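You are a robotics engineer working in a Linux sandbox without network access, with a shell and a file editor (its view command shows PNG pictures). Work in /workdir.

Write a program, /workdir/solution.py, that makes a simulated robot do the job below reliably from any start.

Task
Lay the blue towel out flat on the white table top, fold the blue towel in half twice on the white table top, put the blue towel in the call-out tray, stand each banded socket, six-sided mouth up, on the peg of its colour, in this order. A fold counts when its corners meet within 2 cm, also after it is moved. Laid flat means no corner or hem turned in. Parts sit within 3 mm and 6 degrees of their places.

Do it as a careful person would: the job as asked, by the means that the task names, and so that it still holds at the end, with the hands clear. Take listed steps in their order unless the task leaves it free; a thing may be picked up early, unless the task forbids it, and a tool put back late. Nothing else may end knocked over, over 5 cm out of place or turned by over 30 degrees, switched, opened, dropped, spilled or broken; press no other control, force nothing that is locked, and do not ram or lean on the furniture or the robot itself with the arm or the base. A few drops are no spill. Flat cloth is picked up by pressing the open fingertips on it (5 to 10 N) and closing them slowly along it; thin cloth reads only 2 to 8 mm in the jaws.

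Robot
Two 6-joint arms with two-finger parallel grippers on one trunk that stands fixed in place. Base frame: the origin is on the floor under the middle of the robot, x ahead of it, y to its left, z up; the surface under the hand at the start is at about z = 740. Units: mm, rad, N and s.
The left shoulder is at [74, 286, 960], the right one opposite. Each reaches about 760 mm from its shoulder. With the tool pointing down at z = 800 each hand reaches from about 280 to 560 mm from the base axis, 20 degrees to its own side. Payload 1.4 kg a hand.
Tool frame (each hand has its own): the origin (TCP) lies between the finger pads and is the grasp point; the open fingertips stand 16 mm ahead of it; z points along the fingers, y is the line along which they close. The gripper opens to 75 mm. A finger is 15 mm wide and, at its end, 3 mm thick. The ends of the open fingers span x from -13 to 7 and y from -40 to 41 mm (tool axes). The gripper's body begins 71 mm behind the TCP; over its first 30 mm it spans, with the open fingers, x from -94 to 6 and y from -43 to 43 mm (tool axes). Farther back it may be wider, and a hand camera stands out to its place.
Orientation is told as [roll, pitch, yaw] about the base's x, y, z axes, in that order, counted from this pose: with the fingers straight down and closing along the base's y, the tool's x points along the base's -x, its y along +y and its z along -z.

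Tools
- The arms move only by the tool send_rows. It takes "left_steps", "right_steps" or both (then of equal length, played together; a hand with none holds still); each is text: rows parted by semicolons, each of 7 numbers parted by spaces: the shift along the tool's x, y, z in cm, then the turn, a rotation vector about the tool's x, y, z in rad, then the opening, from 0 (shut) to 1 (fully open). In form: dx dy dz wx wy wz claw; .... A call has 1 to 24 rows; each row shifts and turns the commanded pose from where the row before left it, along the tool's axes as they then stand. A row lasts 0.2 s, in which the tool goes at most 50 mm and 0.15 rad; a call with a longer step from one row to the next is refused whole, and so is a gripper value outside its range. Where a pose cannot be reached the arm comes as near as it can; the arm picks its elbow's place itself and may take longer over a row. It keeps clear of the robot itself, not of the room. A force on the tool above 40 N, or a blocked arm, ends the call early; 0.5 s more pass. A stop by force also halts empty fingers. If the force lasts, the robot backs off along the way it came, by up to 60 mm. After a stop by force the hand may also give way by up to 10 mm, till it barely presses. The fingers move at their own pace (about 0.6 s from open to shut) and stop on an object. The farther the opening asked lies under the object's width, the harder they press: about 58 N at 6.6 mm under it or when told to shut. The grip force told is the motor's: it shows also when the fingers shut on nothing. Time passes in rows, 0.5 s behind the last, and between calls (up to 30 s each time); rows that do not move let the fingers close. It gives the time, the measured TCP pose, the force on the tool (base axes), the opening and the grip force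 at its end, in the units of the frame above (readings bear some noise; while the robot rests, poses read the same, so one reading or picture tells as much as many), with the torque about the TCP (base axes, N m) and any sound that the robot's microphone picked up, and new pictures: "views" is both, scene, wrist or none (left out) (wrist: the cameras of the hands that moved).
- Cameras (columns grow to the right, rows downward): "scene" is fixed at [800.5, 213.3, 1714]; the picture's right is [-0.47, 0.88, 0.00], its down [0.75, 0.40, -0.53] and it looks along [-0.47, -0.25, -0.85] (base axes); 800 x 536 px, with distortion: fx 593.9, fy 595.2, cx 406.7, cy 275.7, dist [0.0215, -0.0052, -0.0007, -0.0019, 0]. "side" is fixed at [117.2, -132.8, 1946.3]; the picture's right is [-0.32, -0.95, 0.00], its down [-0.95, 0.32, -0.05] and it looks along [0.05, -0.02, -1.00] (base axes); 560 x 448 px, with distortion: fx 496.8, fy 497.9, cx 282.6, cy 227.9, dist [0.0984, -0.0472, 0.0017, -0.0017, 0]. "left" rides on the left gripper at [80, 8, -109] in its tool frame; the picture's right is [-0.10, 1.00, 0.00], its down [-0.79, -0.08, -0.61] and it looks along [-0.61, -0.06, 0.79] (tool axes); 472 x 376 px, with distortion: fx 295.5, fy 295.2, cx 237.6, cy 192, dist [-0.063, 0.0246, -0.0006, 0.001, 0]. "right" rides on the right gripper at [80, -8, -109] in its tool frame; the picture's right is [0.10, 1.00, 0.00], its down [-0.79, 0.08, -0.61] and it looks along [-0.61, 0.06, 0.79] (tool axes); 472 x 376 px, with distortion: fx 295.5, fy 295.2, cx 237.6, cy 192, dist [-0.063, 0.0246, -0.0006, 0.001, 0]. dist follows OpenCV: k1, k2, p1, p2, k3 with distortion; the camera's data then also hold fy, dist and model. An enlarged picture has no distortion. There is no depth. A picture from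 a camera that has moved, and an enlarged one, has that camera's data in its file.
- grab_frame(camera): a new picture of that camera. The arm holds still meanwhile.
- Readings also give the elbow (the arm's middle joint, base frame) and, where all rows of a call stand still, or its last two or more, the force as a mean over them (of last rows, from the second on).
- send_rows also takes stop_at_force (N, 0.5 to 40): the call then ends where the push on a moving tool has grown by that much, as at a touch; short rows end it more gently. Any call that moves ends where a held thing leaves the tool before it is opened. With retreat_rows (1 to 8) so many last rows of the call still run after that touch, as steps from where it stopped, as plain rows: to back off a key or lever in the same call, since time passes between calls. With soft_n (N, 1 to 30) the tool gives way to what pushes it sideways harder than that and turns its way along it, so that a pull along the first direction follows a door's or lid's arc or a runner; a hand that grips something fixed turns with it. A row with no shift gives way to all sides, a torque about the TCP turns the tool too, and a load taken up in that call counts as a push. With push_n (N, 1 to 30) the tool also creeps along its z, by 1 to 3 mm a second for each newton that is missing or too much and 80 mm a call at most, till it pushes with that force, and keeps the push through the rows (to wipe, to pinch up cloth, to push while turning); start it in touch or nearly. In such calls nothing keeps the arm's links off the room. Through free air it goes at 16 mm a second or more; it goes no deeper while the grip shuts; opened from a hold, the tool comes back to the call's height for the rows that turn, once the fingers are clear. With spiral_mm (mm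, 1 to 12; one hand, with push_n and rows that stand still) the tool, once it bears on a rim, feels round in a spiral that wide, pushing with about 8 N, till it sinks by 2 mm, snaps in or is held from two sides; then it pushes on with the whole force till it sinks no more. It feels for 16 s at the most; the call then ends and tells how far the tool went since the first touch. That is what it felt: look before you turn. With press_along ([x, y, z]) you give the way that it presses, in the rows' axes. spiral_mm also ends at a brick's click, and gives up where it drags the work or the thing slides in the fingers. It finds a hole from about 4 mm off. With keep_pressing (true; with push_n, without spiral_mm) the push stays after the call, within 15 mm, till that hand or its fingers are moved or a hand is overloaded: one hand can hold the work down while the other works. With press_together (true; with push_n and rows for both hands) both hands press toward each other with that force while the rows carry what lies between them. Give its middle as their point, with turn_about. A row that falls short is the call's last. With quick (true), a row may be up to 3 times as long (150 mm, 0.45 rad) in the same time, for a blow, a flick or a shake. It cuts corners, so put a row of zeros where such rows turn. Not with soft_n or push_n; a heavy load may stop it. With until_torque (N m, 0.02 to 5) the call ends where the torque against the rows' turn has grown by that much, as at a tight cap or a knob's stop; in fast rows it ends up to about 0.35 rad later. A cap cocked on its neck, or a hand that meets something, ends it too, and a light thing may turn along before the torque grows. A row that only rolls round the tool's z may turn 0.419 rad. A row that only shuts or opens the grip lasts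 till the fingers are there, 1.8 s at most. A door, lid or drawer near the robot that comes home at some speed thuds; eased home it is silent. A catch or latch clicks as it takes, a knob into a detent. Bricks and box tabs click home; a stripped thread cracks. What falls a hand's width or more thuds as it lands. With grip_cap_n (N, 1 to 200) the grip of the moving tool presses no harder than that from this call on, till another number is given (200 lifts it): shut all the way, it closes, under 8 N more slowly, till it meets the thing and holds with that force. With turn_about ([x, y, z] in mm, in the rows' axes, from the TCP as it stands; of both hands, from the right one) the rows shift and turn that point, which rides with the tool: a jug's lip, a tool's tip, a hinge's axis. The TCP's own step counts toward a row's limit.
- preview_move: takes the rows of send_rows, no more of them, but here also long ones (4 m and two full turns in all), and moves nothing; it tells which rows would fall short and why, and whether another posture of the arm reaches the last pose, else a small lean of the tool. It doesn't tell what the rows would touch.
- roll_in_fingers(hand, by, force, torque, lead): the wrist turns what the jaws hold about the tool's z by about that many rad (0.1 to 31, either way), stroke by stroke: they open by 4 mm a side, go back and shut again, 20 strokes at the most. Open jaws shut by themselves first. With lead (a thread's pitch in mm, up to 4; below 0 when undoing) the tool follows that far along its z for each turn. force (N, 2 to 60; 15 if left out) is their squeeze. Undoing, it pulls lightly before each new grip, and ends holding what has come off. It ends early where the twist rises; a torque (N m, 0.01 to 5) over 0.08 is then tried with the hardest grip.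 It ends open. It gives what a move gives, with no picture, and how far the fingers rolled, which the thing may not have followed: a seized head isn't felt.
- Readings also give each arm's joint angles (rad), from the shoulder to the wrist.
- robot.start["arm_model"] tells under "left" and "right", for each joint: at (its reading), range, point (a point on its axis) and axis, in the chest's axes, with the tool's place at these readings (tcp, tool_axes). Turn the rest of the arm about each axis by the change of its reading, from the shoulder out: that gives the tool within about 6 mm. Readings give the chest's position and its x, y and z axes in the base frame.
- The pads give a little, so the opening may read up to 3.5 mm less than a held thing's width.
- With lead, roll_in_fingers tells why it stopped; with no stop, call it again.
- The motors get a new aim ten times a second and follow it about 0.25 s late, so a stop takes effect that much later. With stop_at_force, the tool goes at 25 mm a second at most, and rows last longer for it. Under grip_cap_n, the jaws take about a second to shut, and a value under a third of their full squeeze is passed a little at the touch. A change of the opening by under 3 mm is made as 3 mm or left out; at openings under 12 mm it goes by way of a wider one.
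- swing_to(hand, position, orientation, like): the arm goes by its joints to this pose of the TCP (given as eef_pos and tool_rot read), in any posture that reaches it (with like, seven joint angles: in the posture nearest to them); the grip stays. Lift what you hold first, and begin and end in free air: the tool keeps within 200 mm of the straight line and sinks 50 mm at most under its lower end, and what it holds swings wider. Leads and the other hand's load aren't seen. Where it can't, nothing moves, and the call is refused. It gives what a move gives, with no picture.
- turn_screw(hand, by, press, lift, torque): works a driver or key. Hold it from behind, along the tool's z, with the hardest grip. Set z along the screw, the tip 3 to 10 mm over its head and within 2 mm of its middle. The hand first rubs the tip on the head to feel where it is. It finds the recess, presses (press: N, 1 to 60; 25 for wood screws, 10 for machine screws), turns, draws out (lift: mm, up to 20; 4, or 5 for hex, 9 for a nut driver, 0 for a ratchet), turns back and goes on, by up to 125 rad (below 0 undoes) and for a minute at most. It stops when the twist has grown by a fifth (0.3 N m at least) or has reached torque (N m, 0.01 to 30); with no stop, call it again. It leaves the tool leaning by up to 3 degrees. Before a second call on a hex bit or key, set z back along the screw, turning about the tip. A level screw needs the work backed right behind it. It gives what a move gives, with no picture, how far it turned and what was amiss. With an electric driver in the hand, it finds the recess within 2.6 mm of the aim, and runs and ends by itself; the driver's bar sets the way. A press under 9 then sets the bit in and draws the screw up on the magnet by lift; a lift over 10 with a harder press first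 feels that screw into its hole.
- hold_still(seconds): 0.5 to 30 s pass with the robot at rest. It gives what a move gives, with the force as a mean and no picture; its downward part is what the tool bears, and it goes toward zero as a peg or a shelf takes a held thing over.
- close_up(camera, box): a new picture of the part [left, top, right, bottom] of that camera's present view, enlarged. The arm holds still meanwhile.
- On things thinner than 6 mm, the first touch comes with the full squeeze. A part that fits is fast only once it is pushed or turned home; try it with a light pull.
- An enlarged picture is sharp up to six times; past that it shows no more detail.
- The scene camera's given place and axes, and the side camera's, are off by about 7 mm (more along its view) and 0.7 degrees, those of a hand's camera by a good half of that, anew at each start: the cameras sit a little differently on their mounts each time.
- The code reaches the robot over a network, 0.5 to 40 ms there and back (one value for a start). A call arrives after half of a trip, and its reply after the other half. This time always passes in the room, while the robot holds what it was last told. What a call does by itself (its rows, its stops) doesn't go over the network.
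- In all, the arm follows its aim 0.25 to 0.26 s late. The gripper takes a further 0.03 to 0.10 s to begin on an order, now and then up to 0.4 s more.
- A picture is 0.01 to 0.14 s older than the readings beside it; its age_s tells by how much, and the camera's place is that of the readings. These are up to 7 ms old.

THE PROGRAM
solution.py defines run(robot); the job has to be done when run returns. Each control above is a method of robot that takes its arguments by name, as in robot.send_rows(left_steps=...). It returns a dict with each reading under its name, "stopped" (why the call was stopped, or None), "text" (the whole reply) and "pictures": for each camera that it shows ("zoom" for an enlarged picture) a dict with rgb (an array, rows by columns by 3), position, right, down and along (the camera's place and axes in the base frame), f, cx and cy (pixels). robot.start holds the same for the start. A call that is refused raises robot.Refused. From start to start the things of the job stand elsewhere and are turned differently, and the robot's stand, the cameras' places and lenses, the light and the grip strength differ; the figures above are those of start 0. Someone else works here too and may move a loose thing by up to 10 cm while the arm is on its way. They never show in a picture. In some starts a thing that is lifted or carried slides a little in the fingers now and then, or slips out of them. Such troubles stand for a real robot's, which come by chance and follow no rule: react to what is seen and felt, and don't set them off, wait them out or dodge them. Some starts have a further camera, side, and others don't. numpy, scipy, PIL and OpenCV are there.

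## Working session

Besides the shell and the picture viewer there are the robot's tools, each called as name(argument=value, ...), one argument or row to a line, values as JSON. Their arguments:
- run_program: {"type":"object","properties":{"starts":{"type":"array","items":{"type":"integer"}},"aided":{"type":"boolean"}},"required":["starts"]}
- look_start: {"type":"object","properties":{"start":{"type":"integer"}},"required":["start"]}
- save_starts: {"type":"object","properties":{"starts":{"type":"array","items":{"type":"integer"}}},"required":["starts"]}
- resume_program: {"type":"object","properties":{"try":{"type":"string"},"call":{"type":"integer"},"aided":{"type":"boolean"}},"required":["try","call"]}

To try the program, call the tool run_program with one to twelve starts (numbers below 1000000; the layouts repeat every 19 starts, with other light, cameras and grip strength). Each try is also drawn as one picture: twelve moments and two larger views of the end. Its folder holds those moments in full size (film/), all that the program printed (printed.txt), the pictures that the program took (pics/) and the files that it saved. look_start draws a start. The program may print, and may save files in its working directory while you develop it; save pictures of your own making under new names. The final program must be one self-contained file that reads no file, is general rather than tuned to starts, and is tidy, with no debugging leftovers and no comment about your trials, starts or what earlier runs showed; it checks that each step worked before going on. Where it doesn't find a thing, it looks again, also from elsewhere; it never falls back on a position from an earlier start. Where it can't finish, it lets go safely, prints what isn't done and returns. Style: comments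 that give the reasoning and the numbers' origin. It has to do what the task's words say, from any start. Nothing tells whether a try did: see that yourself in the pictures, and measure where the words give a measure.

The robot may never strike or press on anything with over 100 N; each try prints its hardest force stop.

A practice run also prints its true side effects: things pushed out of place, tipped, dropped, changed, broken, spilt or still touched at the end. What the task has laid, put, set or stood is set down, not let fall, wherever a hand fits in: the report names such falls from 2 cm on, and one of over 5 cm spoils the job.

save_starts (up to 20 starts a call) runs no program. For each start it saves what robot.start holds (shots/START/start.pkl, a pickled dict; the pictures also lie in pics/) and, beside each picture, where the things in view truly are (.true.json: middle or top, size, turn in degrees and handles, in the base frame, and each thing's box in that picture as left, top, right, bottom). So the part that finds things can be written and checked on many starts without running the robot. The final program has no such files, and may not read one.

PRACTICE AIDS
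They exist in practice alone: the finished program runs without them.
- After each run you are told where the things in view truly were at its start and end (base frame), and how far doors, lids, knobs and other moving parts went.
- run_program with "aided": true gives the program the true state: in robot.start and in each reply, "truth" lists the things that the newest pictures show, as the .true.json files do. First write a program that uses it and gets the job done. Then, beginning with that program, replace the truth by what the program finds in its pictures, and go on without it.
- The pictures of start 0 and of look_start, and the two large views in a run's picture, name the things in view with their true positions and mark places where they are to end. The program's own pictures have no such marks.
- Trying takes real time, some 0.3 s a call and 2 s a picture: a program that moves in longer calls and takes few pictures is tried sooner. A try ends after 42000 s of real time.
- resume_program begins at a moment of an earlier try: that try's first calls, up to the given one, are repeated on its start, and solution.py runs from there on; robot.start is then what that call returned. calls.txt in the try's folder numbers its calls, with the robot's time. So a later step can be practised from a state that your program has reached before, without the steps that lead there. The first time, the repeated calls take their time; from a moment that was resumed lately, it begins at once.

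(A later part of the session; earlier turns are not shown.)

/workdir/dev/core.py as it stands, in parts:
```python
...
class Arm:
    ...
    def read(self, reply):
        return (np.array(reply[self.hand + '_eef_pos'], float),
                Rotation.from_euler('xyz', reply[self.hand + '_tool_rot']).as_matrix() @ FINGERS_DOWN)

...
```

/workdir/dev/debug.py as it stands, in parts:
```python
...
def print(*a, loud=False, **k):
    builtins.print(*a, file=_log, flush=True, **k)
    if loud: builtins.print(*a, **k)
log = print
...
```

run_program(
  starts=[19,20,25,27,29,30,32,33,34,35,36,37],
  aided=true,
)

```text
start 19: the program ran to its end; ended at 1137 s after 621 calls; force stops 0; side effects: none; picture: runs/124_start19/film.png
truly, at the start (base frame, mm): blue towel middle [450.0, -269.0, 765.0], its own corners [[493.0, -145.0, 741.0], [457.0, -258.0, 741.0], [417.0, -411.0, 742.0], [390.0, -253.0, 741.0]], 21% lying open; white table top top [500.0, -470.0, 740.0], turned 90.0 degrees; call-out tray top [479.0, 80.0, 744.0], turned -90.0 degrees; red banded socket middle [203.0, -159.0, 755.0], turned -57.0 degrees; blue banded socket middle [264.0, 17.0, 755.0], turned 99.0 degrees; green banded socket middle [253.0, -31.0, 755.0], turned -4.0 degrees; yellow banded socket middle [247.0, -96.0, 755.0], turned -84.0 degrees; purple banded socket middle [213.0, 262.0, 755.0], turned 42.0 degrees; orange banded socket middle [261.0, 158.0, 755.0], turned -83.0 degrees; white banded socket middle [242.0, 60.0, 755.0], turned -63.0 degrees; black banded socket middle [262.0, 109.0, 755.0], turned 71.0 degrees; pink banded socket middle [190.0, 132.0, 755.0], turned -86.0 degrees; call-out tray middle [445.0, 80.0, 754.0], turned -90.0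 degrees
truly, at the end (base frame, mm): blue towel middle [486.0, 72.0, 748.0], its own corners [[557.0, -25.0, 747.0], [553.0, -24.0, 745.0], [560.0, -33.0, 755.0], [558.0, -30.0, 752.0]], 26% lying open; white table top top [500.0, -470.0, 740.0], turned 90.0 degrees; call-out tray top [480.0, 80.0, 744.0], turned -90.0 degrees; red banded socket middle [356.0, 221.0, 773.0], turned -49.0 degrees; blue banded socket middle [356.0, 186.0, 773.0], turned 116.0 degrees; green banded socket middle [356.0, 150.0, 773.0], turned 21.0 degrees; yellow banded socket middle [356.0, 115.0, 773.0], turned -164.0 degrees; purple banded socket middle [356.0, 80.0, 773.0], turned -15.0 degrees; orange banded socket middle [356.0, 45.0, 773.0], turned -76.0 degrees; white banded socket middle [356.0, 9.0, 773.0], turned -63.0 degrees; black banded socket middle [356.0, -26.0, 773.0], turned 86.0 degrees; pink banded socket middle [356.0, -61.0, 773.0], turned 9.0 degrees; spring retainer middle [225.0, 627.0, 744.0], turned -90.0 degrees; rocker arm middle [254.0, 555.0, 745.0], turned -90.0 degrees; rocker arm middle [254.0, 503.0, 745.0], turned -90.0 degrees; cover nut middle [290.0, 638.0, 745.0], turned -90.0 degrees
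towel begins at 97 t176 lane [195,-130,742] [1.0,0.0,0.0] 414.0
RES flat   t746 #386 open 0.99 d01 271 d23 296 d03 432 d12 412 d02 527 d13 488
RES state1 t806 #408 open 0.51 d01 18 d23 5 d03 428 d12 429 d02 433 d13 424
RES state2 t842 #431 open 0.27 d01 4 d23 6 d03 8 d12 17 d02 13 d13 12
RES state3 t882 #452 open 0.26 d01 5 d23 4 d03 8 d12 15 d02 12 d13 12
RES end t1134 cpu 151 wall 2773

start 20: the program ran to its end; ended at 906 s after 506 calls; force stops 0; side effects: none; picture: runs/124_start20/film.png
truly, at the start (base frame, mm): blue towel middle [369.0, -295.0, 761.0], its own corners [[455.0, -197.0, 748.0], [378.0, -284.0, 741.0], [327.0, -428.0, 742.0], [255.0, -271.0, 741.0]], 22% lying open; white table top top [500.0, -470.0, 740.0], turned 90.0 degrees; call-out tray top [479.0, 80.0, 744.0], turned -90.0 degrees; red banded socket middle [251.0, 128.0, 755.0], turned 60.0 degrees; blue banded socket middle [233.0, -102.0, 755.0], turned -81.0 degrees; green banded socket middle [263.0, 217.0, 755.0], turned -73.0 degrees; yellow banded socket middle [205.0, 182.0, 755.0], turned 134.0 degrees; purple banded socket middle [267.0, 45.0, 755.0], turned -121.0 degrees; orange banded socket middle [230.0, -203.0, 755.0], turned -12.0 degrees; white banded socket middle [200.0, 98.0, 755.0], turned -6.0 degrees; black banded socket middle [190.0, -6.0, 755.0], turned -87.0 degrees; pink banded socket middle [207.0, 271.0, 755.0], turned -130.0 degrees; call-out tray middle [445.0, 80.0, 754.0], turned -90.0 degrees
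truly, at the end (base frame, mm): blue towel middle [485.0, 78.0, 748.0], its own corners [[561.0, -26.0, 749.0], [555.0, -24.0, 748.0], [558.0, -22.0, 747.0], [553.0, -17.0, 745.0]], 26% lying open; white table top top [500.0, -470.0, 740.0], turned 90.0 degrees; call-out tray top [479.0, 80.0, 744.0], turned -90.0 degrees; red banded socket middle [355.0, 221.0, 773.0], turned 69.0 degrees; blue banded socket middle [355.0, 185.0, 773.0], turned -55.0 degrees; green banded socket middle [355.0, 150.0, 773.0], turned -67.0 degrees; yellow banded socket middle [354.0, 115.0, 773.0], turned 72.0 degrees; purple banded socket middle [355.0, 80.0, 773.0], turned -121.0 degrees; orange banded socket middle [355.0, 44.0, 773.0], turned 82.0 degrees; white banded socket middle [355.0, 10.0, 773.0], turned 98.0 degrees; black banded socket middle [354.0, -26.0, 773.0], turned 19.0 degrees; pink banded socket middle [354.0, -60.0, 773.0], turned -73.0 degrees; rocker arm middle [254.0, 555.0, 745.0], turned -90.0 degrees; rocker arm middle [254.0, 503.0, 745.0], turned -90.0 degrees; guide plate middle [276.0, 425.0, 748.0], turned -90.0 degrees; cork gasket middle [432.0, 515.0, 749.0], turned -90.0 degrees
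towel begins at 82 t157 lane [195,-150,742] [1.0,0.05,0.0] 414.0
RES flat   t520 #262 open 0.99 d01 295 d23 291 d03 431 d12 431 d02 527 d13 515
RES state1 t565 #284 open 0.5 d01 5 d23 11 d03 431 d12 432 d02 437 d13 426
RES state2 t602 #307 open 0.26 d01 13 d23 9 d03 17 d12 5 d02 8 d13 10
RES state3 t636 #328 open 0.26 d01 6 d23 7 d03 13 d12 4 d02 5 d13 8
RES end t903 cpu 146 wall 2149

start 25: the program ran to its end; ended at 1592 s after 857 calls; force stops 1, the hardest at 45 N; side effects: none; picture: runs/124_start25/film.png
truly, at the start (base frame, mm): blue towel middle [378.0, 95.0, 764.0], its own corners [[457.0, 214.0, 741.0], [409.0, 131.0, 741.0], [331.0, -5.0, 741.0], [271.0, 89.0, 741.0]], 19% lying open; white table top top [500.0, -170.0, 740.0], turned 90.0 degrees; call-out tray top [479.0, 380.0, 744.0], turned -90.0 degrees; red banded socket middle [250.0, 149.0, 755.0], turned -117.0 degrees; blue banded socket middle [237.0, 321.0, 755.0], turned 2.0 degrees; green banded socket middle [220.0, 417.0, 755.0], turned -88.0 degrees; yellow banded socket middle [243.0, 358.0, 755.0], turned 116.0 degrees; purple banded socket middle [231.0, 562.0, 755.0], turned 92.0 degrees; orange banded socket middle [268.0, 544.0, 755.0], turned -87.0 degrees; white banded socket middle [197.0, 373.0, 755.0], turned 61.0 degrees; black banded socket middle [208.0, 74.0, 755.0], turned -158.0 degrees; pink banded socket middle [257.0, 270.0, 755.0], turned -31.0 degrees; call-out tray middle [445.0, 380.0, 754.0], turned -90.0 degrees; guide plate middle [276.0, 725.0, 748.0], turned -90.0 degrees
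truly, at the end (base frame, mm): blue towel middle [469.0, 362.0, 747.0], its own corners [[531.0, 254.0, 747.0], [529.0, 255.0, 745.0], [529.0, 254.0, 750.0], [529.0, 254.0, 748.0]], 26% lying open; white table top top [500.0, -170.0, 740.0], turned 90.0 degrees; call-out tray top [479.0, 380.0, 744.0], turned -90.0 degrees; red banded socket middle [355.0, 521.0, 773.0], turned -26.0 degrees; blue banded socket middle [355.0, 485.0, 773.0], turned 35.0 degrees; green banded socket middle [355.0, 450.0, 773.0], turned -80.0 degrees; yellow banded socket middle [355.0, 415.0, 773.0], turned 121.0 degrees; purple banded socket middle [355.0, 380.0, 773.0], turned 93.0 degrees; orange banded socket middle [355.0, 345.0, 773.0], turned -41.0 degrees; white banded socket middle [355.0, 310.0, 773.0], turned 70.0 degrees; black banded socket middle [355.0, 274.0, 773.0], turned -97.0 degrees; pink banded socket middle [355.0, 239.0, 773.0], turned -107.0 degrees; guide plate middle [276.0, 725.0, 748.0], turned -90.0 degrees; rocker arm middle [254.0, 803.0, 745.0], turned -90.0 degrees; folded orange t-shirt middle [371.0, -739.0, 769.0], turned -89.0 degrees; rocker arm middle [254.0, 855.0, 745.0], turned -90.0 degrees
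towel begins at 149 t231 lane [195,0,742] [1.0,0.0,0.0] 414.0
RES flat   t623 #345 open 1.0 d01 296 d23 293 d03 433 d12 435 d02 527 d13 522
RES state1 t696 #367 open 0.52 d01 4 d23 6 d03 435 d12 436 d02 439 d13 432
RES state2 t738 #390 open 0.26 d01 4 d23 4 d03 2 d12 7 d02 5 d13 4
RES state3 t772 #410 open 0.26 d01 4 d23 2 d03 2 d12 5 d02 4 d13 3
RES end t1586 cpu 551 wall 3267

start 27: the program ran to its end; ended at 1344 s after 717 calls; force stops 0; side effects: none; picture: runs/124_start27/film.png
truly, at the start (base frame, mm): blue towel middle [369.0, -294.0, 766.0], its own corners [[452.0, -183.0, 750.0], [400.0, -260.0, 741.0], [307.0, -410.0, 743.0], [291.0, -250.0, 741.0]], 21% lying open; white table top top [500.0, -470.0, 740.0], turned 90.0 degrees; call-out tray top [479.0, 80.0, 744.0], turned -90.0 degrees; red banded socket middle [274.0, -65.0, 755.0], turned -108.0 degrees; blue banded socket middle [248.0, -102.0, 755.0], turned -54.0 degrees; green banded socket middle [271.0, 199.0, 755.0], turned -170.0 degrees; yellow banded socket middle [279.0, 133.0, 755.0], turned -177.0 degrees; purple banded socket middle [241.0, -177.0, 755.0], turned 36.0 degrees; orange banded socket middle [200.0, 219.0, 755.0], turned -30.0 degrees; white banded socket middle [224.0, -25.0, 755.0], turned 0.0 degrees; black banded socket middle [199.0, 87.0, 755.0], turned -76.0 degrees; pink banded socket middle [265.0, 81.0, 755.0], turned -36.0 degrees; call-out tray middle [445.0, 80.0, 754.0], turned -90.0 degrees
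truly, at the end (base frame, mm): blue towel middle [487.0, 70.0, 748.0], its own corners [[562.0, -31.0, 754.0], [561.0, -31.0, 752.0], [555.0, -31.0, 747.0], [551.0, -29.0, 745.0]], 26% lying open; white table top top [500.0, -470.0, 740.0], turned 90.0 degrees; call-out tray top [479.0, 80.0, 744.0], turned -90.0 degrees; red banded socket middle [356.0, 221.0, 773.0], turned -134.0 degrees; blue banded socket middle [355.0, 186.0, 773.0], turned 34.0 degrees; green banded socket middle [356.0, 151.0, 773.0], turned 162.0 degrees; yellow banded socket middle [355.0, 115.0, 773.0], turned 168.0 degrees; purple banded socket middle [355.0, 80.0, 773.0], turned 49.0 degrees; orange banded socket middle [356.0, 45.0, 773.0], turned -123.0 degrees; white banded socket middle [355.0, 10.0, 773.0], turned 56.0 degrees; black banded socket middle [355.0, -26.0, 773.0], turned 20.0 degrees; pink banded socket middle [355.0, -61.0, 773.0], turned -16.0 degrees; rocker arm middle [254.0, 503.0, 745.0], turned -90.0 degrees; guide plate middle [276.0, 425.0, 748.0], turned -90.0 degrees; cork gasket middle [432.0, 515.0, 749.0], turned -90.0 degrees
towel begins at 209 t444 lane [195,-140,742] [1.0,0.05,0.0] 414.0
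RES flat   t830 #403 open 1.0 d01 289 d23 296 d03 435 d12 432 d02 526 d13 519
RES state1 t871 #425 open 0.51 d01 6 d23 6 d03 436 d12 435 d02 438 d13 434
RES state2 t908 #448 open 0.27 d01 5 d23 6 d03 18 d12 8 d02 13 d13 13
RES state3 t946 #469 open 0.26 d01 2 d23 5 d03 14 d12 8 d02 10 d13 12
RES end t1341 cpu 321 wall 2817

start 29: the program ran to its end; ended at 1065 s after 634 calls; force stops 0; side effects: none; picture: runs/124_start29/film.png
truly, at the start (base frame, mm): blue towel middle [350.0, -297.0, 763.0], its own corners [[487.0, -258.0, 741.0], [370.0, -281.0, 741.0], [206.0, -329.0, 741.0], [296.0, -232.0, 741.0]], 19% lying open; white table top top [304.0, -474.0, 740.0], turned 45.0 degrees; call-out tray top [678.0, -70.0, 744.0], turned -135.0 degrees; red banded socket middle [410.0, -4.0, 755.0], turned -98.0 degrees; blue banded socket middle [365.0, -23.0, 755.0], turned -93.0 degrees; green banded socket middle [517.0, 54.0, 755.0], turned -172.0 degrees; yellow banded socket middle [438.0, 93.0, 755.0], turned 110.0 degrees; purple banded socket middle [545.0, 158.0, 755.0], turned 43.0 degrees; orange banded socket middle [607.0, 224.0, 755.0], turned -133.0 degrees; white banded socket middle [325.0, -64.0, 755.0], turned -97.0 degrees; black banded socket middle [715.0, 189.0, 755.0], turned -86.0 degrees; pink banded socket middle [628.0, 180.0, 755.0], turned -93.0 degrees
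truly, at the end (base frame, mm): blue towel middle [680.0, -85.0, 748.0], its own corners [[663.0, -205.0, 747.0], [664.0, -203.0, 745.0], [658.0, -211.0, 751.0], [659.0, -207.0, 748.0]], 26% lying open; white table top top [304.0, -474.0, 740.0], turned 45.0 degrees; call-out tray top [682.0, -84.0, 744.0], turned -132.0 degrees; red banded socket middle [684.0, 104.0, 773.0], turned -88.0 degrees; blue banded socket middle [660.0, 78.0, 773.0], turned -74.0 degrees; green banded socket middle [636.0, 52.0, 773.0], turned -158.0 degrees; yellow banded socket middle [613.0, 26.0, 773.0], turned 84.0 degrees; purple banded socket middle [590.0, -1.0, 773.0], turned 150.0 degrees; orange banded socket middle [566.0, -27.0, 773.0], turned 174.0 degrees; white banded socket middle [542.0, -53.0, 773.0], turned -76.0 degrees; black banded socket middle [519.0, -80.0, 773.0], turned -65.0 degrees; pink banded socket middle [496.0, -106.0, 773.0], turned -33.0 degrees; folded orange t-shirt middle [-190.0, -785.0, 769.0], turned -134.0 degrees; folded orange t-shirt middle [-174.0, -793.0, 749.0], turned -136.0 degrees
towel begins at 58 t86 lane [195,-180,742] [1.0,-0.1,0.0] 354.0
RES flat   t400 #211 open 1.0 d01 282 d23 294 d03 429 d12 436 d02 525 d13 515
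RES state1 t448 #233 open 0.52 d01 3 d23 7 d03 433 d12 437 d02 440 d13 430
RES state2 t484 #256 open 0.27 d01 4 d23 7 d03 5 d12 14 d02 10 d13 9
RES state3 t522 #276 open 0.26 d01 3 d23 5 d03 5 d12 12 d02 9 d13 8
RES end t1062 cpu 213 wall 2267

start 30: the program ran to its end; ended at 1728 s after 900 calls; force stops 0; side effects: none; picture: runs/124_start30/film.png
truly, at the start (base frame, mm): blue towel middle [380.0, 81.0, 762.0], its own corners [[442.0, 212.0, 750.0], [391.0, 98.0, 741.0], [326.0, -54.0, 742.0], [319.0, 144.0, 741.0]], 26% lying open; white table top top [500.0, -170.0, 740.0], turned 90.0 degrees; call-out tray top [479.0, 380.0, 744.0], turned -90.0 degrees; red banded socket middle [186.0, 226.0, 755.0], turned 98.0 degrees; blue banded socket middle [188.0, 301.0, 755.0], turned -37.0 degrees; green banded socket middle [267.0, 415.0, 755.0], turned -116.0 degrees; yellow banded socket middle [253.0, 507.0, 755.0], turned -16.0 degrees; purple banded socket middle [233.0, 207.0, 755.0], turned -58.0 degrees; orange banded socket middle [184.0, 567.0, 755.0], turned -99.0 degrees; white banded socket middle [208.0, 497.0, 755.0], turned -42.0 degrees; black banded socket middle [271.0, 333.0, 755.0], turned -57.0 degrees; pink banded socket middle [261.0, 458.0, 755.0], turned -102.0 degrees; call-out tray middle [445.0, 380.0, 754.0], turned -90.0 degrees; guide plate middle [276.0, 725.0, 748.0], turned -90.0 degrees
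truly, at the end (base frame, mm): blue towel middle [473.0, 368.0, 748.0], its own corners [[530.0, 259.0, 746.0], [527.0, 261.0, 745.0], [538.0, 260.0, 755.0], [533.0, 261.0, 746.0]], 26% lying open; white table top top [500.0, -170.0, 740.0], turned 90.0 degrees; call-out tray top [479.0, 380.0, 744.0], turned -90.0 degrees; red banded socket middle [354.0, 521.0, 773.0], turned -172.0 degrees; blue banded socket middle [355.0, 485.0, 773.0], turned 37.0 degrees; green banded socket middle [355.0, 450.0, 773.0], turned -118.0 degrees; yellow banded socket middle [355.0, 415.0, 773.0], turned -7.0 degrees; purple banded socket middle [355.0, 380.0, 773.0], turned 27.0 degrees; orange banded socket middle [355.0, 345.0, 773.0], turned -104.0 degrees; white banded socket middle [355.0, 309.0, 773.0], turned 19.0 degrees; black banded socket middle [355.0, 274.0, 773.0], turned 7.0 degrees; pink banded socket middle [355.0, 240.0, 773.0], turned 143.0 degrees; guide plate middle [276.0, 725.0, 748.0], turned -90.0 degrees; folded orange t-shirt middle [371.0, -739.0, 769.0], turned -89.0 degrees; folded orange t-shirt middle [388.0, -734.0, 749.0], turned -91.0 degrees
towel begins at 51 t74 lane [195,0,742] [1.0,0.0,0.0] 414.0
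RES flat   t1306 #646 open 0.99 d01 294 d23 289 d03 425 d12 433 d02 528 d13 509
RES state1 t1370 #668 open 0.51 d01 5 d23 16 d03 429 d12 435 d02 439 d13 425
RES state2 t1413 #691 open 0.26 d01 5 d23 10 d03 8 d12 15 d02 13 d13 7
RES state3 t1452 #711 open 0.26 d01 4 d23 10 d03 4 d12 15 d02 12 d13 6
RES end t1724 cpu 216 wall 4506

start 32: the program ran to its end; ended at 1137 s after 614 calls; force stops 0; side effects: none; picture: runs/124_start32/film.png
truly, at the start (base frame, mm): blue towel middle [362.0, -282.0, 760.0], its own corners [[497.0, -248.0, 755.0], [409.0, -260.0, 741.0], [243.0, -347.0, 742.0], [333.0, -198.0, 741.0]], 23% lying open; white table top top [304.0, -474.0, 740.0], turned 45.0 degrees; call-out tray top [678.0, -70.0, 744.0], turned -135.0 degrees; red banded socket middle [608.0, 201.0, 755.0], turned 121.0 degrees; blue banded socket middle [469.0, 46.0, 755.0], turned -42.0 degrees; green banded socket middle [338.0, -8.0, 755.0], turned -171.0 degrees; yellow banded socket middle [526.0, 123.0, 755.0], turned -68.0 degrees; purple banded socket middle [464.0, 126.0, 755.0], turned -116.0 degrees; orange banded socket middle [631.0, 239.0, 755.0], turned 50.0 degrees; white banded socket middle [596.0, 149.0, 755.0], turned -78.0 degrees; black banded socket middle [512.0, 65.0, 755.0], turned -125.0 degrees; pink banded socket middle [541.0, 192.0, 755.0], turned 120.0 degrees; call-out tray middle [654.0, -46.0, 754.0], turned -135.0 degrees
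truly, at the end (base frame, mm): blue towel middle [687.0, -79.0, 749.0], its own corners [[665.0, -203.0, 760.0], [668.0, -200.0, 758.0], [662.0, -197.0, 746.0], [668.0, -194.0, 745.0]], 26% lying open; white table top top [304.0, -474.0, 740.0], turned 45.0 degrees; call-out tray top [679.0, -71.0, 744.0], turned -135.0 degrees; red banded socket middle [693.0, 116.0, 773.0], turned 106.0 degrees; blue banded socket middle [667.0, 91.0, 773.0], turned -55.0 degrees; green banded socket middle [643.0, 66.0, 773.0], turned 180.0 degrees; yellow banded socket middle [617.0, 42.0, 773.0], turned -116.0 degrees; purple banded socket middle [593.0, 17.0, 773.0], turned -164.0 degrees; orange banded socket middle [568.0, -8.0, 773.0], turned 15.0 degrees; white banded socket middle [542.0, -32.0, 773.0], turned -148.0 degrees; black banded socket middle [517.0, -57.0, 773.0], turned -120.0 degrees; pink banded socket middle [492.0, -82.0, 773.0], turned 151.0 degrees; folded orange t-shirt middle [-190.0, -785.0, 769.0], turned -134.0 degrees; folded orange t-shirt middle [-174.0, -793.0, 749.0], turned -136.0 degrees
towel begins at 58 t88 lane [195,-190,742] [1.0,-0.05,0.0] 364.0
RES flat   t742 #373 open 1.0 d01 292 d23 296 d03 435 d12 430 d02 528 d13 519
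RES state1 t799 #395 open 0.51 d01 48 d23 6 d03 434 d12 429 d02 438 d13 425
RES state2 t835 #418 open 0.27 d01 9 d23 4 d03 20 d12 15 d02 19 d13 14
RES state3 t874 #438 open 0.25 d01 5 d23 8 d03 18 d12 14 d02 16 d13 14
RES end t1134 cpu 158 wall 2996

start 33: the program ran to its end; ended at 855 s after 471 calls; force stops 0; side effects: none; picture: runs/124_start33/film.png
truly, at the start (base frame, mm): blue towel middle [379.0, 70.0, 763.0], its own corners [[417.0, 207.0, 741.0], [406.0, 109.0, 741.0], [339.0, -52.0, 744.0], [296.0, 69.0, 741.0]], 22% lying open; white table top top [500.0, -170.0, 740.0], turned 90.0 degrees; call-out tray top [479.0, 380.0, 744.0], turned -90.0 degrees; red banded socket middle [282.0, 381.0, 755.0], turned -83.0 degrees; blue banded socket middle [236.0, 185.0, 755.0], turned 115.0 degrees; green banded socket middle [286.0, 451.0, 755.0], turned 117.0 degrees; yellow banded socket middle [260.0, 523.0, 755.0], turned -179.0 degrees; purple banded socket middle [221.0, 355.0, 755.0], turned 144.0 degrees; orange banded socket middle [205.0, 489.0, 755.0], turned 65.0 degrees; white banded socket middle [279.0, 252.0, 755.0], turned 84.0 degrees; black banded socket middle [271.0, 333.0, 755.0], turned -120.0 degrees; pink banded socket middle [202.0, 409.0, 755.0], turned -42.0 degrees; call-out tray middle [445.0, 380.0, 754.0], turned -90.0 degrees; guide plate middle [276.0, 725.0, 748.0], turned -90.0 degrees; rocker arm middle [254.0, 803.0, 745.0], turned -90.0 degrees
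truly, at the end (base frame, mm): blue towel middle [474.0, 365.0, 748.0], its own corners [[540.0, 258.0, 752.0], [539.0, 258.0, 750.0], [537.0, 262.0, 748.0], [535.0, 262.0, 746.0]], 26% lying open; white table top top [500.0, -170.0, 740.0], turned 90.0 degrees; call-out tray top [479.0, 380.0, 744.0], turned -90.0 degrees; red banded socket middle [355.0, 521.0, 773.0], turned -56.0 degrees; blue banded socket middle [354.0, 486.0, 773.0], turned -178.0 degrees; green banded socket middle [355.0, 450.0, 773.0], turned 153.0 degrees; yellow banded socket middle [355.0, 416.0, 773.0], turned -172.0 degrees; purple banded socket middle [355.0, 381.0, 773.0], turned -152.0 degrees; orange banded socket middle [355.0, 345.0, 773.0], turned 72.0 degrees; white banded socket middle [355.0, 310.0, 773.0], turned 159.0 degrees; black banded socket middle [355.0, 275.0, 773.0], turned 114.0 degrees; pink banded socket middle [355.0, 239.0, 773.0], turned -136.0 degrees; guide plate middle [276.0, 725.0, 748.0], turned -90.0 degrees; rocker arm middle [254.0, 803.0, 745.0], turned -90.0 degrees; rocker arm middle [254.0, 855.0, 745.0], turned -90.0 degrees; folded orange t-shirt middle [371.0, -739.0, 769.0], turned -89.0 degrees
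towel begins at 51 t78 lane [195,0,742] [1.0,0.0,0.0] 414.0
RES flat   t461 #231 open 1.0 d01 296 d23 292 d03 435 d12 429 d02 521 d13 524
RES state1 t520 #253 open 0.51 d01 5 d23 5 d03 433 d12 432 d02 433 d13 432
RES state2 t563 #276 open 0.26 d01 4 d23 3 d03 10 d12 6 d02 8 d13 8
RES state3 t598 #296 open 0.26 d01 2 d23 2 d03 9 d12 5 d02 7 d13 7
RES end t852 cpu 169 wall 2296

start 34: the program ran to its end; ended at 454 s after 238 calls; force stops 0; side effects: blue towel is still touched; picture: runs/124_start34/film.png
truly, at the start (base frame, mm): blue towel middle [383.0, 101.0, 765.0], its own corners [[455.0, 214.0, 743.0], [404.0, 139.0, 741.0], [330.0, -45.0, 742.0], [309.0, 132.0, 741.0]], 21% lying open; white table top top [500.0, -170.0, 740.0], turned 90.0 degrees; call-out tray top [479.0, 380.0, 744.0], turned -90.0 degrees; red banded socket middle [272.0, 468.0, 755.0], turned -108.0 degrees; blue banded socket middle [237.0, 223.0, 755.0], turned 94.0 degrees; green banded socket middle [232.0, 360.0, 755.0], turned -119.0 degrees; yellow banded socket middle [271.0, 330.0, 755.0], turned 13.0 degrees; purple banded socket middle [200.0, 59.0, 755.0], turned 52.0 degrees; orange banded socket middle [213.0, 506.0, 755.0], turned -102.0 degrees; white banded socket middle [231.0, 300.0, 755.0], turned 97.0 degrees; black banded socket middle [272.0, 516.0, 755.0], turned -73.0 degrees; pink banded socket middle [204.0, 450.0, 755.0], turned -109.0 degrees; call-out tray middle [445.0, 380.0, 754.0], turned -90.0 degrees; guide plate middle [276.0, 725.0, 748.0], turned -90.0 degrees
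truly, at the end (base frame, mm): blue towel middle [-14.0, 649.0, 830.0], its own corners [[-24.0, 713.0, 625.0], [5.0, 589.0, 762.0], [18.0, 534.0, 941.0], [21.0, 673.0, 712.0]], 13% lying open; white table top top [500.0, -170.0, 740.0], turned 90.0 degrees; call-out tray top [479.0, 380.0, 744.0], turned -90.0 degrees; red banded socket middle [272.0, 468.0, 755.0], turned -108.0 degrees; blue banded socket middle [237.0, 223.0, 755.0], turned 94.0 degrees; green banded socket middle [232.0, 360.0, 755.0], turned -119.0 degrees; yellow banded socket middle [271.0, 330.0, 755.0], turned 13.0 degrees; purple banded socket middle [224.0, 162.0, 755.0], turned 19.0 degrees; orange banded socket middle [213.0, 506.0, 755.0], turned -102.0 degrees; white banded socket middle [231.0, 300.0, 755.0], turned 97.0 degrees; black banded socket middle [272.0, 516.0, 755.0], turned -73.0 degrees; pink banded socket middle [204.0, 450.0, 755.0], turned -109.0 degrees; guide plate middle [276.0, 725.0, 748.0], turned -90.0 degrees; rocker arm middle [254.0, 803.0, 745.0], turned -90.0 degrees; folded orange t-shirt middle [371.0, -739.0, 769.0], turned -89.0 degrees; folded orange t-shirt middle [388.0, -734.0, 749.0], turned -91.0 degrees
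towel begins at 66 t130 lane [195,-10,742] [1.0,0.0,0.0] 414.0
RES end t453 cpu 80 wall 1652

start 35: the program ran to its end; ended at 2610 s after 1377 calls; force stops 0; side effects: none; picture: runs/124_start35/film.png
truly, at the start (base frame, mm): blue towel middle [371.0, -236.0, 763.0], its own corners [[439.0, -109.0, 742.0], [396.0, -199.0, 741.0], [322.0, -364.0, 741.0], [271.0, -204.0, 741.0]], 21% lying open; white table top top [500.0, -470.0, 740.0], turned 90.0 degrees; call-out tray top [479.0, 80.0, 744.0], turned -90.0 degrees; red banded socket middle [372.0, -124.0, 755.0], turned 99.0 degrees; blue banded socket middle [275.0, -54.0, 755.0], turned 153.0 degrees; green banded socket middle [198.0, 134.0, 755.0], turned -51.0 degrees; yellow banded socket middle [234.0, 84.0, 755.0], turned 157.0 degrees; purple banded socket middle [194.0, 37.0, 755.0], turned -97.0 degrees; orange banded socket middle [192.0, 187.0, 755.0], turned -102.0 degrees; white banded socket middle [213.0, -64.0, 755.0], turned 73.0 degrees; black banded socket middle [197.0, 243.0, 755.0], turned -12.0 degrees; pink banded socket middle [276.0, 186.0, 755.0], turned -179.0 degrees; call-out tray middle [445.0, 80.0, 754.0], turned -90.0 degrees
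truly, at the end (base frame, mm): blue towel middle [446.0, -329.0, 748.0], its own corners [[357.0, -542.0, 741.0], [451.0, -510.0, 742.0], [460.0, -118.0, 745.0], [388.0, -123.0, 747.0]], 46% lying open; white table top top [500.0, -470.0, 740.0], turned 90.0 degrees; call-out tray top [479.0, 80.0, 744.0], turned -90.0 degrees; red banded socket middle [271.0, -7.0, 755.0], turned 125.0 degrees; blue banded socket middle [227.0, -20.0, 755.0], turned 164.0 degrees; green banded socket middle [198.0, 134.0, 755.0], turned -51.0 degrees; yellow banded socket middle [234.0, 84.0, 755.0], turned 157.0 degrees; purple banded socket middle [194.0, 37.0, 755.0], turned -97.0 degrees; orange banded socket middle [192.0, 187.0, 755.0], turned -102.0 degrees; white banded socket middle [213.0, -64.0, 755.0], turned 73.0 degrees; black banded socket middle [197.0, 243.0, 755.0], turned -12.0 degrees; pink banded socket middle [276.0, 186.0, 755.0], turned -179.0 degrees; guide plate middle [276.0, 425.0, 748.0], turned -90.0 degrees
towel begins at 82 t155 lane [195,-140,742] [1.0,0.0,0.0] 414.0
RES end t2610 cpu 168 wall 6438

start 36: the program ran to its end; ended at 871 s after 508 calls; force stops 0; side effects: none; picture: runs/124_start36/film.png
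truly, at the start (base frame, mm): blue towel middle [382.0, -293.0, 764.0], its own corners [[462.0, -197.0, 751.0], [392.0, -272.0, 741.0], [321.0, -413.0, 741.0], [302.0, -257.0, 741.0]], 20% lying open; white table top top [500.0, -470.0, 740.0], turned 90.0 degrees; call-out tray top [479.0, 80.0, 744.0], turned -90.0 degrees; red banded socket middle [253.0, 41.0, 755.0], turned -97.0 degrees; blue banded socket middle [278.0, -74.0, 755.0], turned 67.0 degrees; green banded socket middle [230.0, 132.0, 755.0], turned 171.0 degrees; yellow banded socket middle [274.0, -8.0, 755.0], turned 77.0 degrees; purple banded socket middle [225.0, -157.0, 755.0], turned 81.0 degrees; orange banded socket middle [199.0, 216.0, 755.0], turned -63.0 degrees; white banded socket middle [270.0, 86.0, 755.0], turned -98.0 degrees; black banded socket middle [190.0, 113.0, 755.0], turned -104.0 degrees; pink banded socket middle [250.0, 256.0, 755.0], turned -133.0 degrees; call-out tray middle [445.0, 80.0, 754.0], turned -90.0 degrees
truly, at the end (base frame, mm): blue towel middle [488.0, 70.0, 748.0], its own corners [[564.0, -30.0, 750.0], [562.0, -30.0, 749.0], [561.0, -28.0, 747.0], [561.0, -30.0, 745.0]], 26% lying open; white table top top [500.0, -470.0, 740.0], turned 90.0 degrees; call-out tray top [479.0, 80.0, 744.0], turned -90.0 degrees; red banded socket middle [355.0, 221.0, 773.0], turned -87.0 degrees; blue banded socket middle [355.0, 186.0, 773.0], turned 47.0 degrees; green banded socket middle [356.0, 151.0, 773.0], turned 160.0 degrees; yellow banded socket middle [355.0, 116.0, 773.0], turned 83.0 degrees; purple banded socket middle [355.0, 80.0, 773.0], turned 77.0 degrees; orange banded socket middle [355.0, 45.0, 773.0], turned -142.0 degrees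; white banded socket middle [355.0, 10.0, 773.0], turned -84.0 degrees; black banded socket middle [355.0, -25.0, 773.0], turned 3.0 degrees; pink banded socket middle [355.0, -61.0, 773.0], turned -147.0 degrees; guide plate middle [276.0, 425.0, 748.0], turned -90.0 degrees; cork gasket middle [432.0, 515.0, 749.0], turned -90.0 degrees
towel begins at 82 t152 lane [195,-160,742] [1.0,0.1,0.0] 414.0
RES flat   t350 #193 open 1.0 d01 292 d23 289 d03 439 d12 432 d02 524 d13 522
RES state1 t395 #215 open 0.51 d01 3 d23 7 d03 439 d12 432 d02 436 d13 436
RES state2 t432 #238 open 0.26 d01 5 d23 3 d03 8 d12 3 d02 7 d13 4
RES state3 t470 #259 open 0.26 d01 2 d23 3 d03 6 d12 3 d02 5 d13 4
RES end t868 cpu 152 wall 1970

start 37: the program ran to its end; ended at 2651 s after 1340 calls; force stops 0; side effects: none; picture: runs/124_start37/film.png
truly, at the start (base frame, mm): blue towel middle [402.0, 44.0, 766.0], its own corners [[470.0, 173.0, 748.0], [417.0, 75.0, 742.0], [349.0, -57.0, 741.0], [312.0, 34.0, 742.0]], 17% lying open; white table top top [500.0, -170.0, 740.0], turned 90.0 degrees; call-out tray top [479.0, 380.0, 744.0], turned -90.0 degrees; red banded socket middle [213.0, 310.0, 755.0], turned -66.0 degrees; blue banded socket middle [194.0, 203.0, 755.0], turned 137.0 degrees; green banded socket middle [208.0, 358.0, 755.0], turned 32.0 degrees; yellow banded socket middle [263.0, 506.0, 755.0], turned -116.0 degrees; purple banded socket middle [242.0, 582.0, 755.0], turned 47.0 degrees; orange banded socket middle [277.0, 433.0, 755.0], turned -107.0 degrees; white banded socket middle [254.0, 385.0, 755.0], turned -157.0 degrees; black banded socket middle [270.0, 276.0, 755.0], turned -53.0 degrees; pink banded socket middle [215.0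, 156.0, 755.0], turned 176.0 degrees; call-out tray middle [445.0, 380.0, 754.0], turned -90.0 degrees
truly, at the end (base frame, mm): blue towel middle [436.0, -185.0, 746.0], its own corners [[357.0, 48.0, 744.0], [434.0, -35.0, 742.0], [434.0, -410.0, 741.0], [337.0, -367.0, 741.0]], 58% lying open; white table top top [500.0, -170.0, 740.0], turned 90.0 degrees; call-out tray top [479.0, 380.0, 744.0], turned -90.0 degrees; red banded socket middle [213.0, 310.0, 755.0], turned -66.0 degrees; blue banded socket middle [194.0, 203.0, 755.0], turned 137.0 degrees; green banded socket middle [208.0, 358.0, 755.0], turned 32.0 degrees; yellow banded socket middle [263.0, 506.0, 755.0], turned -116.0 degrees; purple banded socket middle [242.0, 582.0, 755.0], turned 47.0 degrees; orange banded socket middle [277.0, 433.0, 755.0], turned -107.0 degrees; white banded socket middle [254.0, 385.0, 755.0], turned -157.0 degrees; black banded socket middle [270.0, 276.0, 755.0], turned -53.0 degrees; pink banded socket middle [215.0, 156.0, 755.0], turned 176.0 degrees; guide plate middle [276.0, 725.0, 748.0], turned -90.0 degrees; folded orange t-shirt middle [371.0, -739.0, 769.0], turned -89.0 degrees; rocker arm middle [254.0, 803.0, 745.0], turned -90.0 degrees; folded orange t-shirt middle [388.0, -734.0, 749.0], turned -91.0 degrees
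towel begins at 51 t74 lane [195,0,742] [1.0,0.0,0.0] 414.0
RES flat   t567 #298 open 1.0 d01 294 d23 296 d03 436 d12 427 d02 523 d13 523
RES state1 t630 #320 open 0.51 d01 11 d23 8 d03 437 d12 432 d02 434 d13 434
RES state2 t672 #343 open 0.28 d01 3 d23 9 d03 23 d12 17 d02 17 d13 24
RES flat   t1965 #1012 open 1.0 d01 282 d23 293 d03 431 d12 425 d02 530 d13 500
RES state1 t2025 #1034 open 0.51 d01 46 d23 14 d03 431 d12 414 d02 439 d13 407
RES state2 t2067 #1057 open 0.26 d01 61 d23 27 d03 35 d12 53 d02 11 d13 28
RES state3 t2102 #1077 open 0.26 d01 71 d23 26 d03 27 d12 70 d02 4 d13 45
RES end t2651 cpu 192 wall 6764
```

```bash
cd /workdir
cd dev; tail -42 ../runs/124_start34/log.txt | cut -c1-150
```

```text
  #190 t369 r7 r [268,-27,808] F[0,0,1] o75.0 g0 
  #193 t371 r1 r [267,-30,784] F[0,-1,2] o56.0 g0 
  #194 t372 r3 r [268,-31,754] F[0,0,2] o56.0 g0 
  #195 t373 r1 r [268,-30,747] F[-1,-2,1] o56.0 g0 
  #196 t375 r8 r [267,-31,742] F[1,2,12] o55.9 g0 
  #197 t383 r13 r [269,-38,742] F[2,0,13] o6.8 g14 
  #198 t385 r2 r [270,-32,761] F[2,1,-1] o2.1 g53 
  #199 t390 r23 r [419,-172,1495] F[2,1,4] o2.1 g53 
  #200 t396 r24 l [292,36,1039] F[1,-1,-2] o75.0 g0 
  #201 t396 r2 l [283,5,1046] F[0,1,-1] o75.0 g0 
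  #204 t400 r7 l [392,4,1082] F[-3,0,-1] o75.0 g0 
  #207 t403 r6 l [228,-104,1079] F[-2,2,-1] o75.0 g0 
  #210 t407 r5 l [375,-159,1070] F[1,0,0] o75.0 g0 
lowest [428,-229,1082]
     towel [[419,-152,1435],[476,-139,1250],[425,-234,1083],[408,-103,1206]] 0.09 top 1512.0 apart ['181', '361']
  #213 t411 r7 l [442,-250,1105] F[-4,6,0] o75.0 g0 
  #214 t413 r5 l [442,-250,1105] F[1,-2,1] o15.6 g51 
  #215 t417 r16 l [347,-29,1076] F[-5,4,-2] o15.5 g51 | r [348,-403,1080] F[0,2,2] o2.2 g53 
  #216 t420 r12 r [347,-409,1079] F[-3,5,0] o2.2 g53 
span 368.60762253755587
     towel [[289,-404,1059],[410,-229,973],[346,2,1087],[345,-182,903]] 0.2 top 1188.0 apart ['230', '412']
  #218 t426 r24 l [376,-19,858] F[4,-4,0] o15.5 g51 | r [379,-414,856] F[4,0,0] o2.1 g53 
  #219 t428 r7 l [244,-20,765] F[0,1,2] o15.5 g50 | r [237,-420,763] F[2,-1,-1] o2.1 g53 
survey at 221 2
     towel [[179,-424,756],[401,-278,746],[245,-11,750],[477,-187,746]] 0.47 top 848.0 apart ['266', '418']
hem ends 
  #222 t430 r9 l [211,-25,1029] F[-1,2,0] o15.3 g51 | r [209,-393,1032] F[0,2,-2] o2.1 g53 
  #223 t435 r18 l [346,-26,845] F[0,0,1] o15.5 g51 | r [515,-345,764] F[-8,0,1] o2.1 g53 
  #224 t436 r2 r [515,-345,764] F[1,0,-1] o47.7 g0 
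  #225 t437 r3 r [515,-346,812] F[-2,1,-2] o47.7 g0 
  #226 t442 r20 r [52,-561,950] F[1,-4,1] o74.8 g0 
survey at 228 2
     towel [[471,-374,741],[420,-159,742],[338,-25,827],[319,-164,747]] 0.29 top 931.0 apart ['162', '384']
hem ends 
  #229 t444 r6 l [266,-8,758] F[1,-2,0] o15.3 g51 
  #230 t445 r2 l [265,-7,757] F[2,-3,-1] o48.4 g0 
  #231 t446 r3 l [265,-7,806] F[0,0,-3] o48.4 g0 
LAY outward None
  #232 t452 r24 l [185,489,936] F[2,2,1] o75.0 g0 
  #233 t453 r6 l [53,558,951] F[0,-4,-3] o75.0 g0 
Not done: the towel is not folded in the tray, and the sockets are not on their pegs (the towel was not found).
RES end t453 cpu 80 wall 1652
```

```bash
cd /workdir/dev && cat > lay4.py <<'EOF'
"""one line a start: each lay's kind and the area that it left; near flat also true face (g/B), believed turn, flaws"""
import sys, glob, re, pickle, numpy as np
for d in sorted(glob.glob('/workdir/runs/%s_start*' % sys.argv[1]), key=lambda d: int(d.split('start')[1])):
    if len(sys.argv) > 2 and d.split('start')[1] not in sys.argv[2:]: continue
    L = open(d + '/log.txt').read().split('\n'); kind = '-'; out = []; air = ''
    lane = pickle.load(open(d + '/state.pkl', 'rb'))['lane']; A = np.array([lane['side'], lane['out']])
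    for i, l in enumerate(L):
        if l.startswith('     towel'): c = np.array(eval(l.split()[1]), float)
        if l.startswith('lowest'): air = 'A'
        if l.startswith('LAY'): kind = air + l.split()[1][0] + ('X' if l.split()[2] in ('None', 'False') else ''); air = ''
        if l.startswith('pressed corner'): kind = 'p'
        if l.startswith('RES state'): out.append('S' + l[9]); kind = '-'
        if l.startswith('flat?'):
            a = l.split(); s = '%s%.0f' % (kind, 100 * float(a[5]))
            if float(a[5]) > 0.85:
                nl = int(np.argmax(((c - c.mean(0)) @ A.T) @ (-1, -1)))
                s += '(%s%s %s %s)' % ('gB'[nl % 2], {'True': 'T', 'False': 'F', 'None': '?'}[a[9]], a[3][1:-1], a[7][1:-1])
            out.append(s); kind = 'w'
    print(d.split('start')[1] + ':', ' '.join(out))
EOF
python3 lay4.py 124
```

```text
19: -20 Ao63 i98(BT -2,5,9,3 12,1,3,4) o74 i100(gF 2,0,0,1 0,15,2,5) p100(gF 1,0,0,1 0,15,2,4) o72 o76 i91(gF 13,33,-3,5 3,8,4,3) w99(gF 2,10,-1,-1 1,11,3,3) p99(gF 1,10,-1,-1 1,11,3,4) S1 S2 S3
20: -21 Ao64 i94(BT -1,13,-1,3 4,2,3,4) o69 i89(gF -6,42,-4,31 1,9,2,4) w99(gF -3,12,-3,1 0,6,1,4) w100(gF -3,8,-1,0 0,6,1,4) S1 S2 S3
25: -19 AoX34 Ao67 i93(BT -3,24,1,20 1,2,3,0) o69 i100(gF -1,0,0,1 2,2,3,2) S1 S2 S3
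27: -22 AoX48 Ao59 i99(BT -2,4,5,2 4,1,5,3) o68 i100(gF 1,1,1,4 1,3,3,2) S1 S2 S3
29: -18 Ao62 i97(BT 3,2,-3,4 9,0,8,2) o69 i96(gF 3,25,-6,2 0,4,5,4) w100(gF -2,8,-4,0 1,2,4,3) S1 S2 S3
30: -24 Ao66 i30 AoX37 AoX36 AoX32 AoX33 AoX37 AoX35 AoX48 Ao69 i98(BT 0,7,3,1 13,3,5,5) o69 i100(gF -1,1,4,4 1,1,2,10) p100(gF 0,1,3,4 1,1,2,7) S1 S2 S3
32: -22 AoX44 AoX32 AoX29 Ao63 i94(BT -1,16,0,27 8,5,6,7) o60 i100(gF -4,9,0,2 1,7,3,3) S1 S2 S3
33: -20 Ao57 i90(B? 9,8,0,35 0,6,5,6) w90(B? 9,7,0,35 1,7,4,5) i98(BT 4,2,3,3 4,1,4,5) o70 i101(gF -3,2,2,1 1,4,2,1) S1 S2 S3
34: -20 Ao29 AoX44
35: -20 Ao32 Ao33 AoX45 AoX32 Ao41 AoX43 Ao73 i99(gF -2,18,5,1 1,9,4,2) w96(gF 0,41,4,4 1,9,4,1) i90(gF 2,37,1,36 1,6,5,4) w93(gF 11,50,4,10 3,6,4,3) w92(gF 16,55,6,16 3,6,5,2) i91(gF 15,72,3,4 1,8,5,2) w91(gF 19,72,2,4 1,8,4,2) o67 o68 i100(gF -2,12,0,2 1,9,0,2) w96(gF 4,38,-1,4 1,8,0,2) oX96(gF 5,39,-1,4 1,8,0,2) oX96(gF 6,40,-1,4 1,9,0,2) Ao71 i95(gF -1,18,14,17 1,9,5,12) o68 o63 i98(gF 2,30,-3,-1 1,13,5,5) w95(gF 13,50,-2,3 1,9,5,6) i81 o44 AoX37 AoX42 Ao62 o74 i99(gF -2,13,4,4 1,9,3,9) w95(gF 0,36,2,7 1,9,4,9) i90(gF 1,36,1,43 6,6,4,9) w93(gF 10,50,1,13 4,6,4,9) w91(gF 17,56,5,24 4,6,4,9) i61
36: -19 Ao56 i89(g? -3,34,-4,35 3,3,2,6) w100(gF -5,5,-4,1 1,2,2,6) S1 S2 S3
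37: -16 AoX33 AoX28 Ao56 o54 i102(BF -5,2,-2,0 1,2,2,1) S1 S2 -27 AoX32 Ao67 i92(g? 5,3,-1,55 7,3,2,5) w91(g? 7,3,-1,56 5,5,2,5) i100(gF 4,2,4,4 4,2,1,25) p100(gF 4,2,4,4 3,2,1,25) o76 o68 i101(gF -4,-2,-2,1 1,4,2,20) p102(gF -5,-2,-6,-2 2,3,2,26) o70 o56 i83 o57 o62 i77 Ao63 i96(BF -2,4,0,27 14,1,4,1) w99(BF -4,4,6,2 14,2,5,0) p100(BF -5,6,2,0 13,2,4,1) o55 o62 i100(BF -5,4,0,1 18,1,0,0) p101(BF -4,4,-1,-1 12,1,0,1) S1 S2 S3 -25 AoX38 Ao62 o54 i81 o60 i84
```

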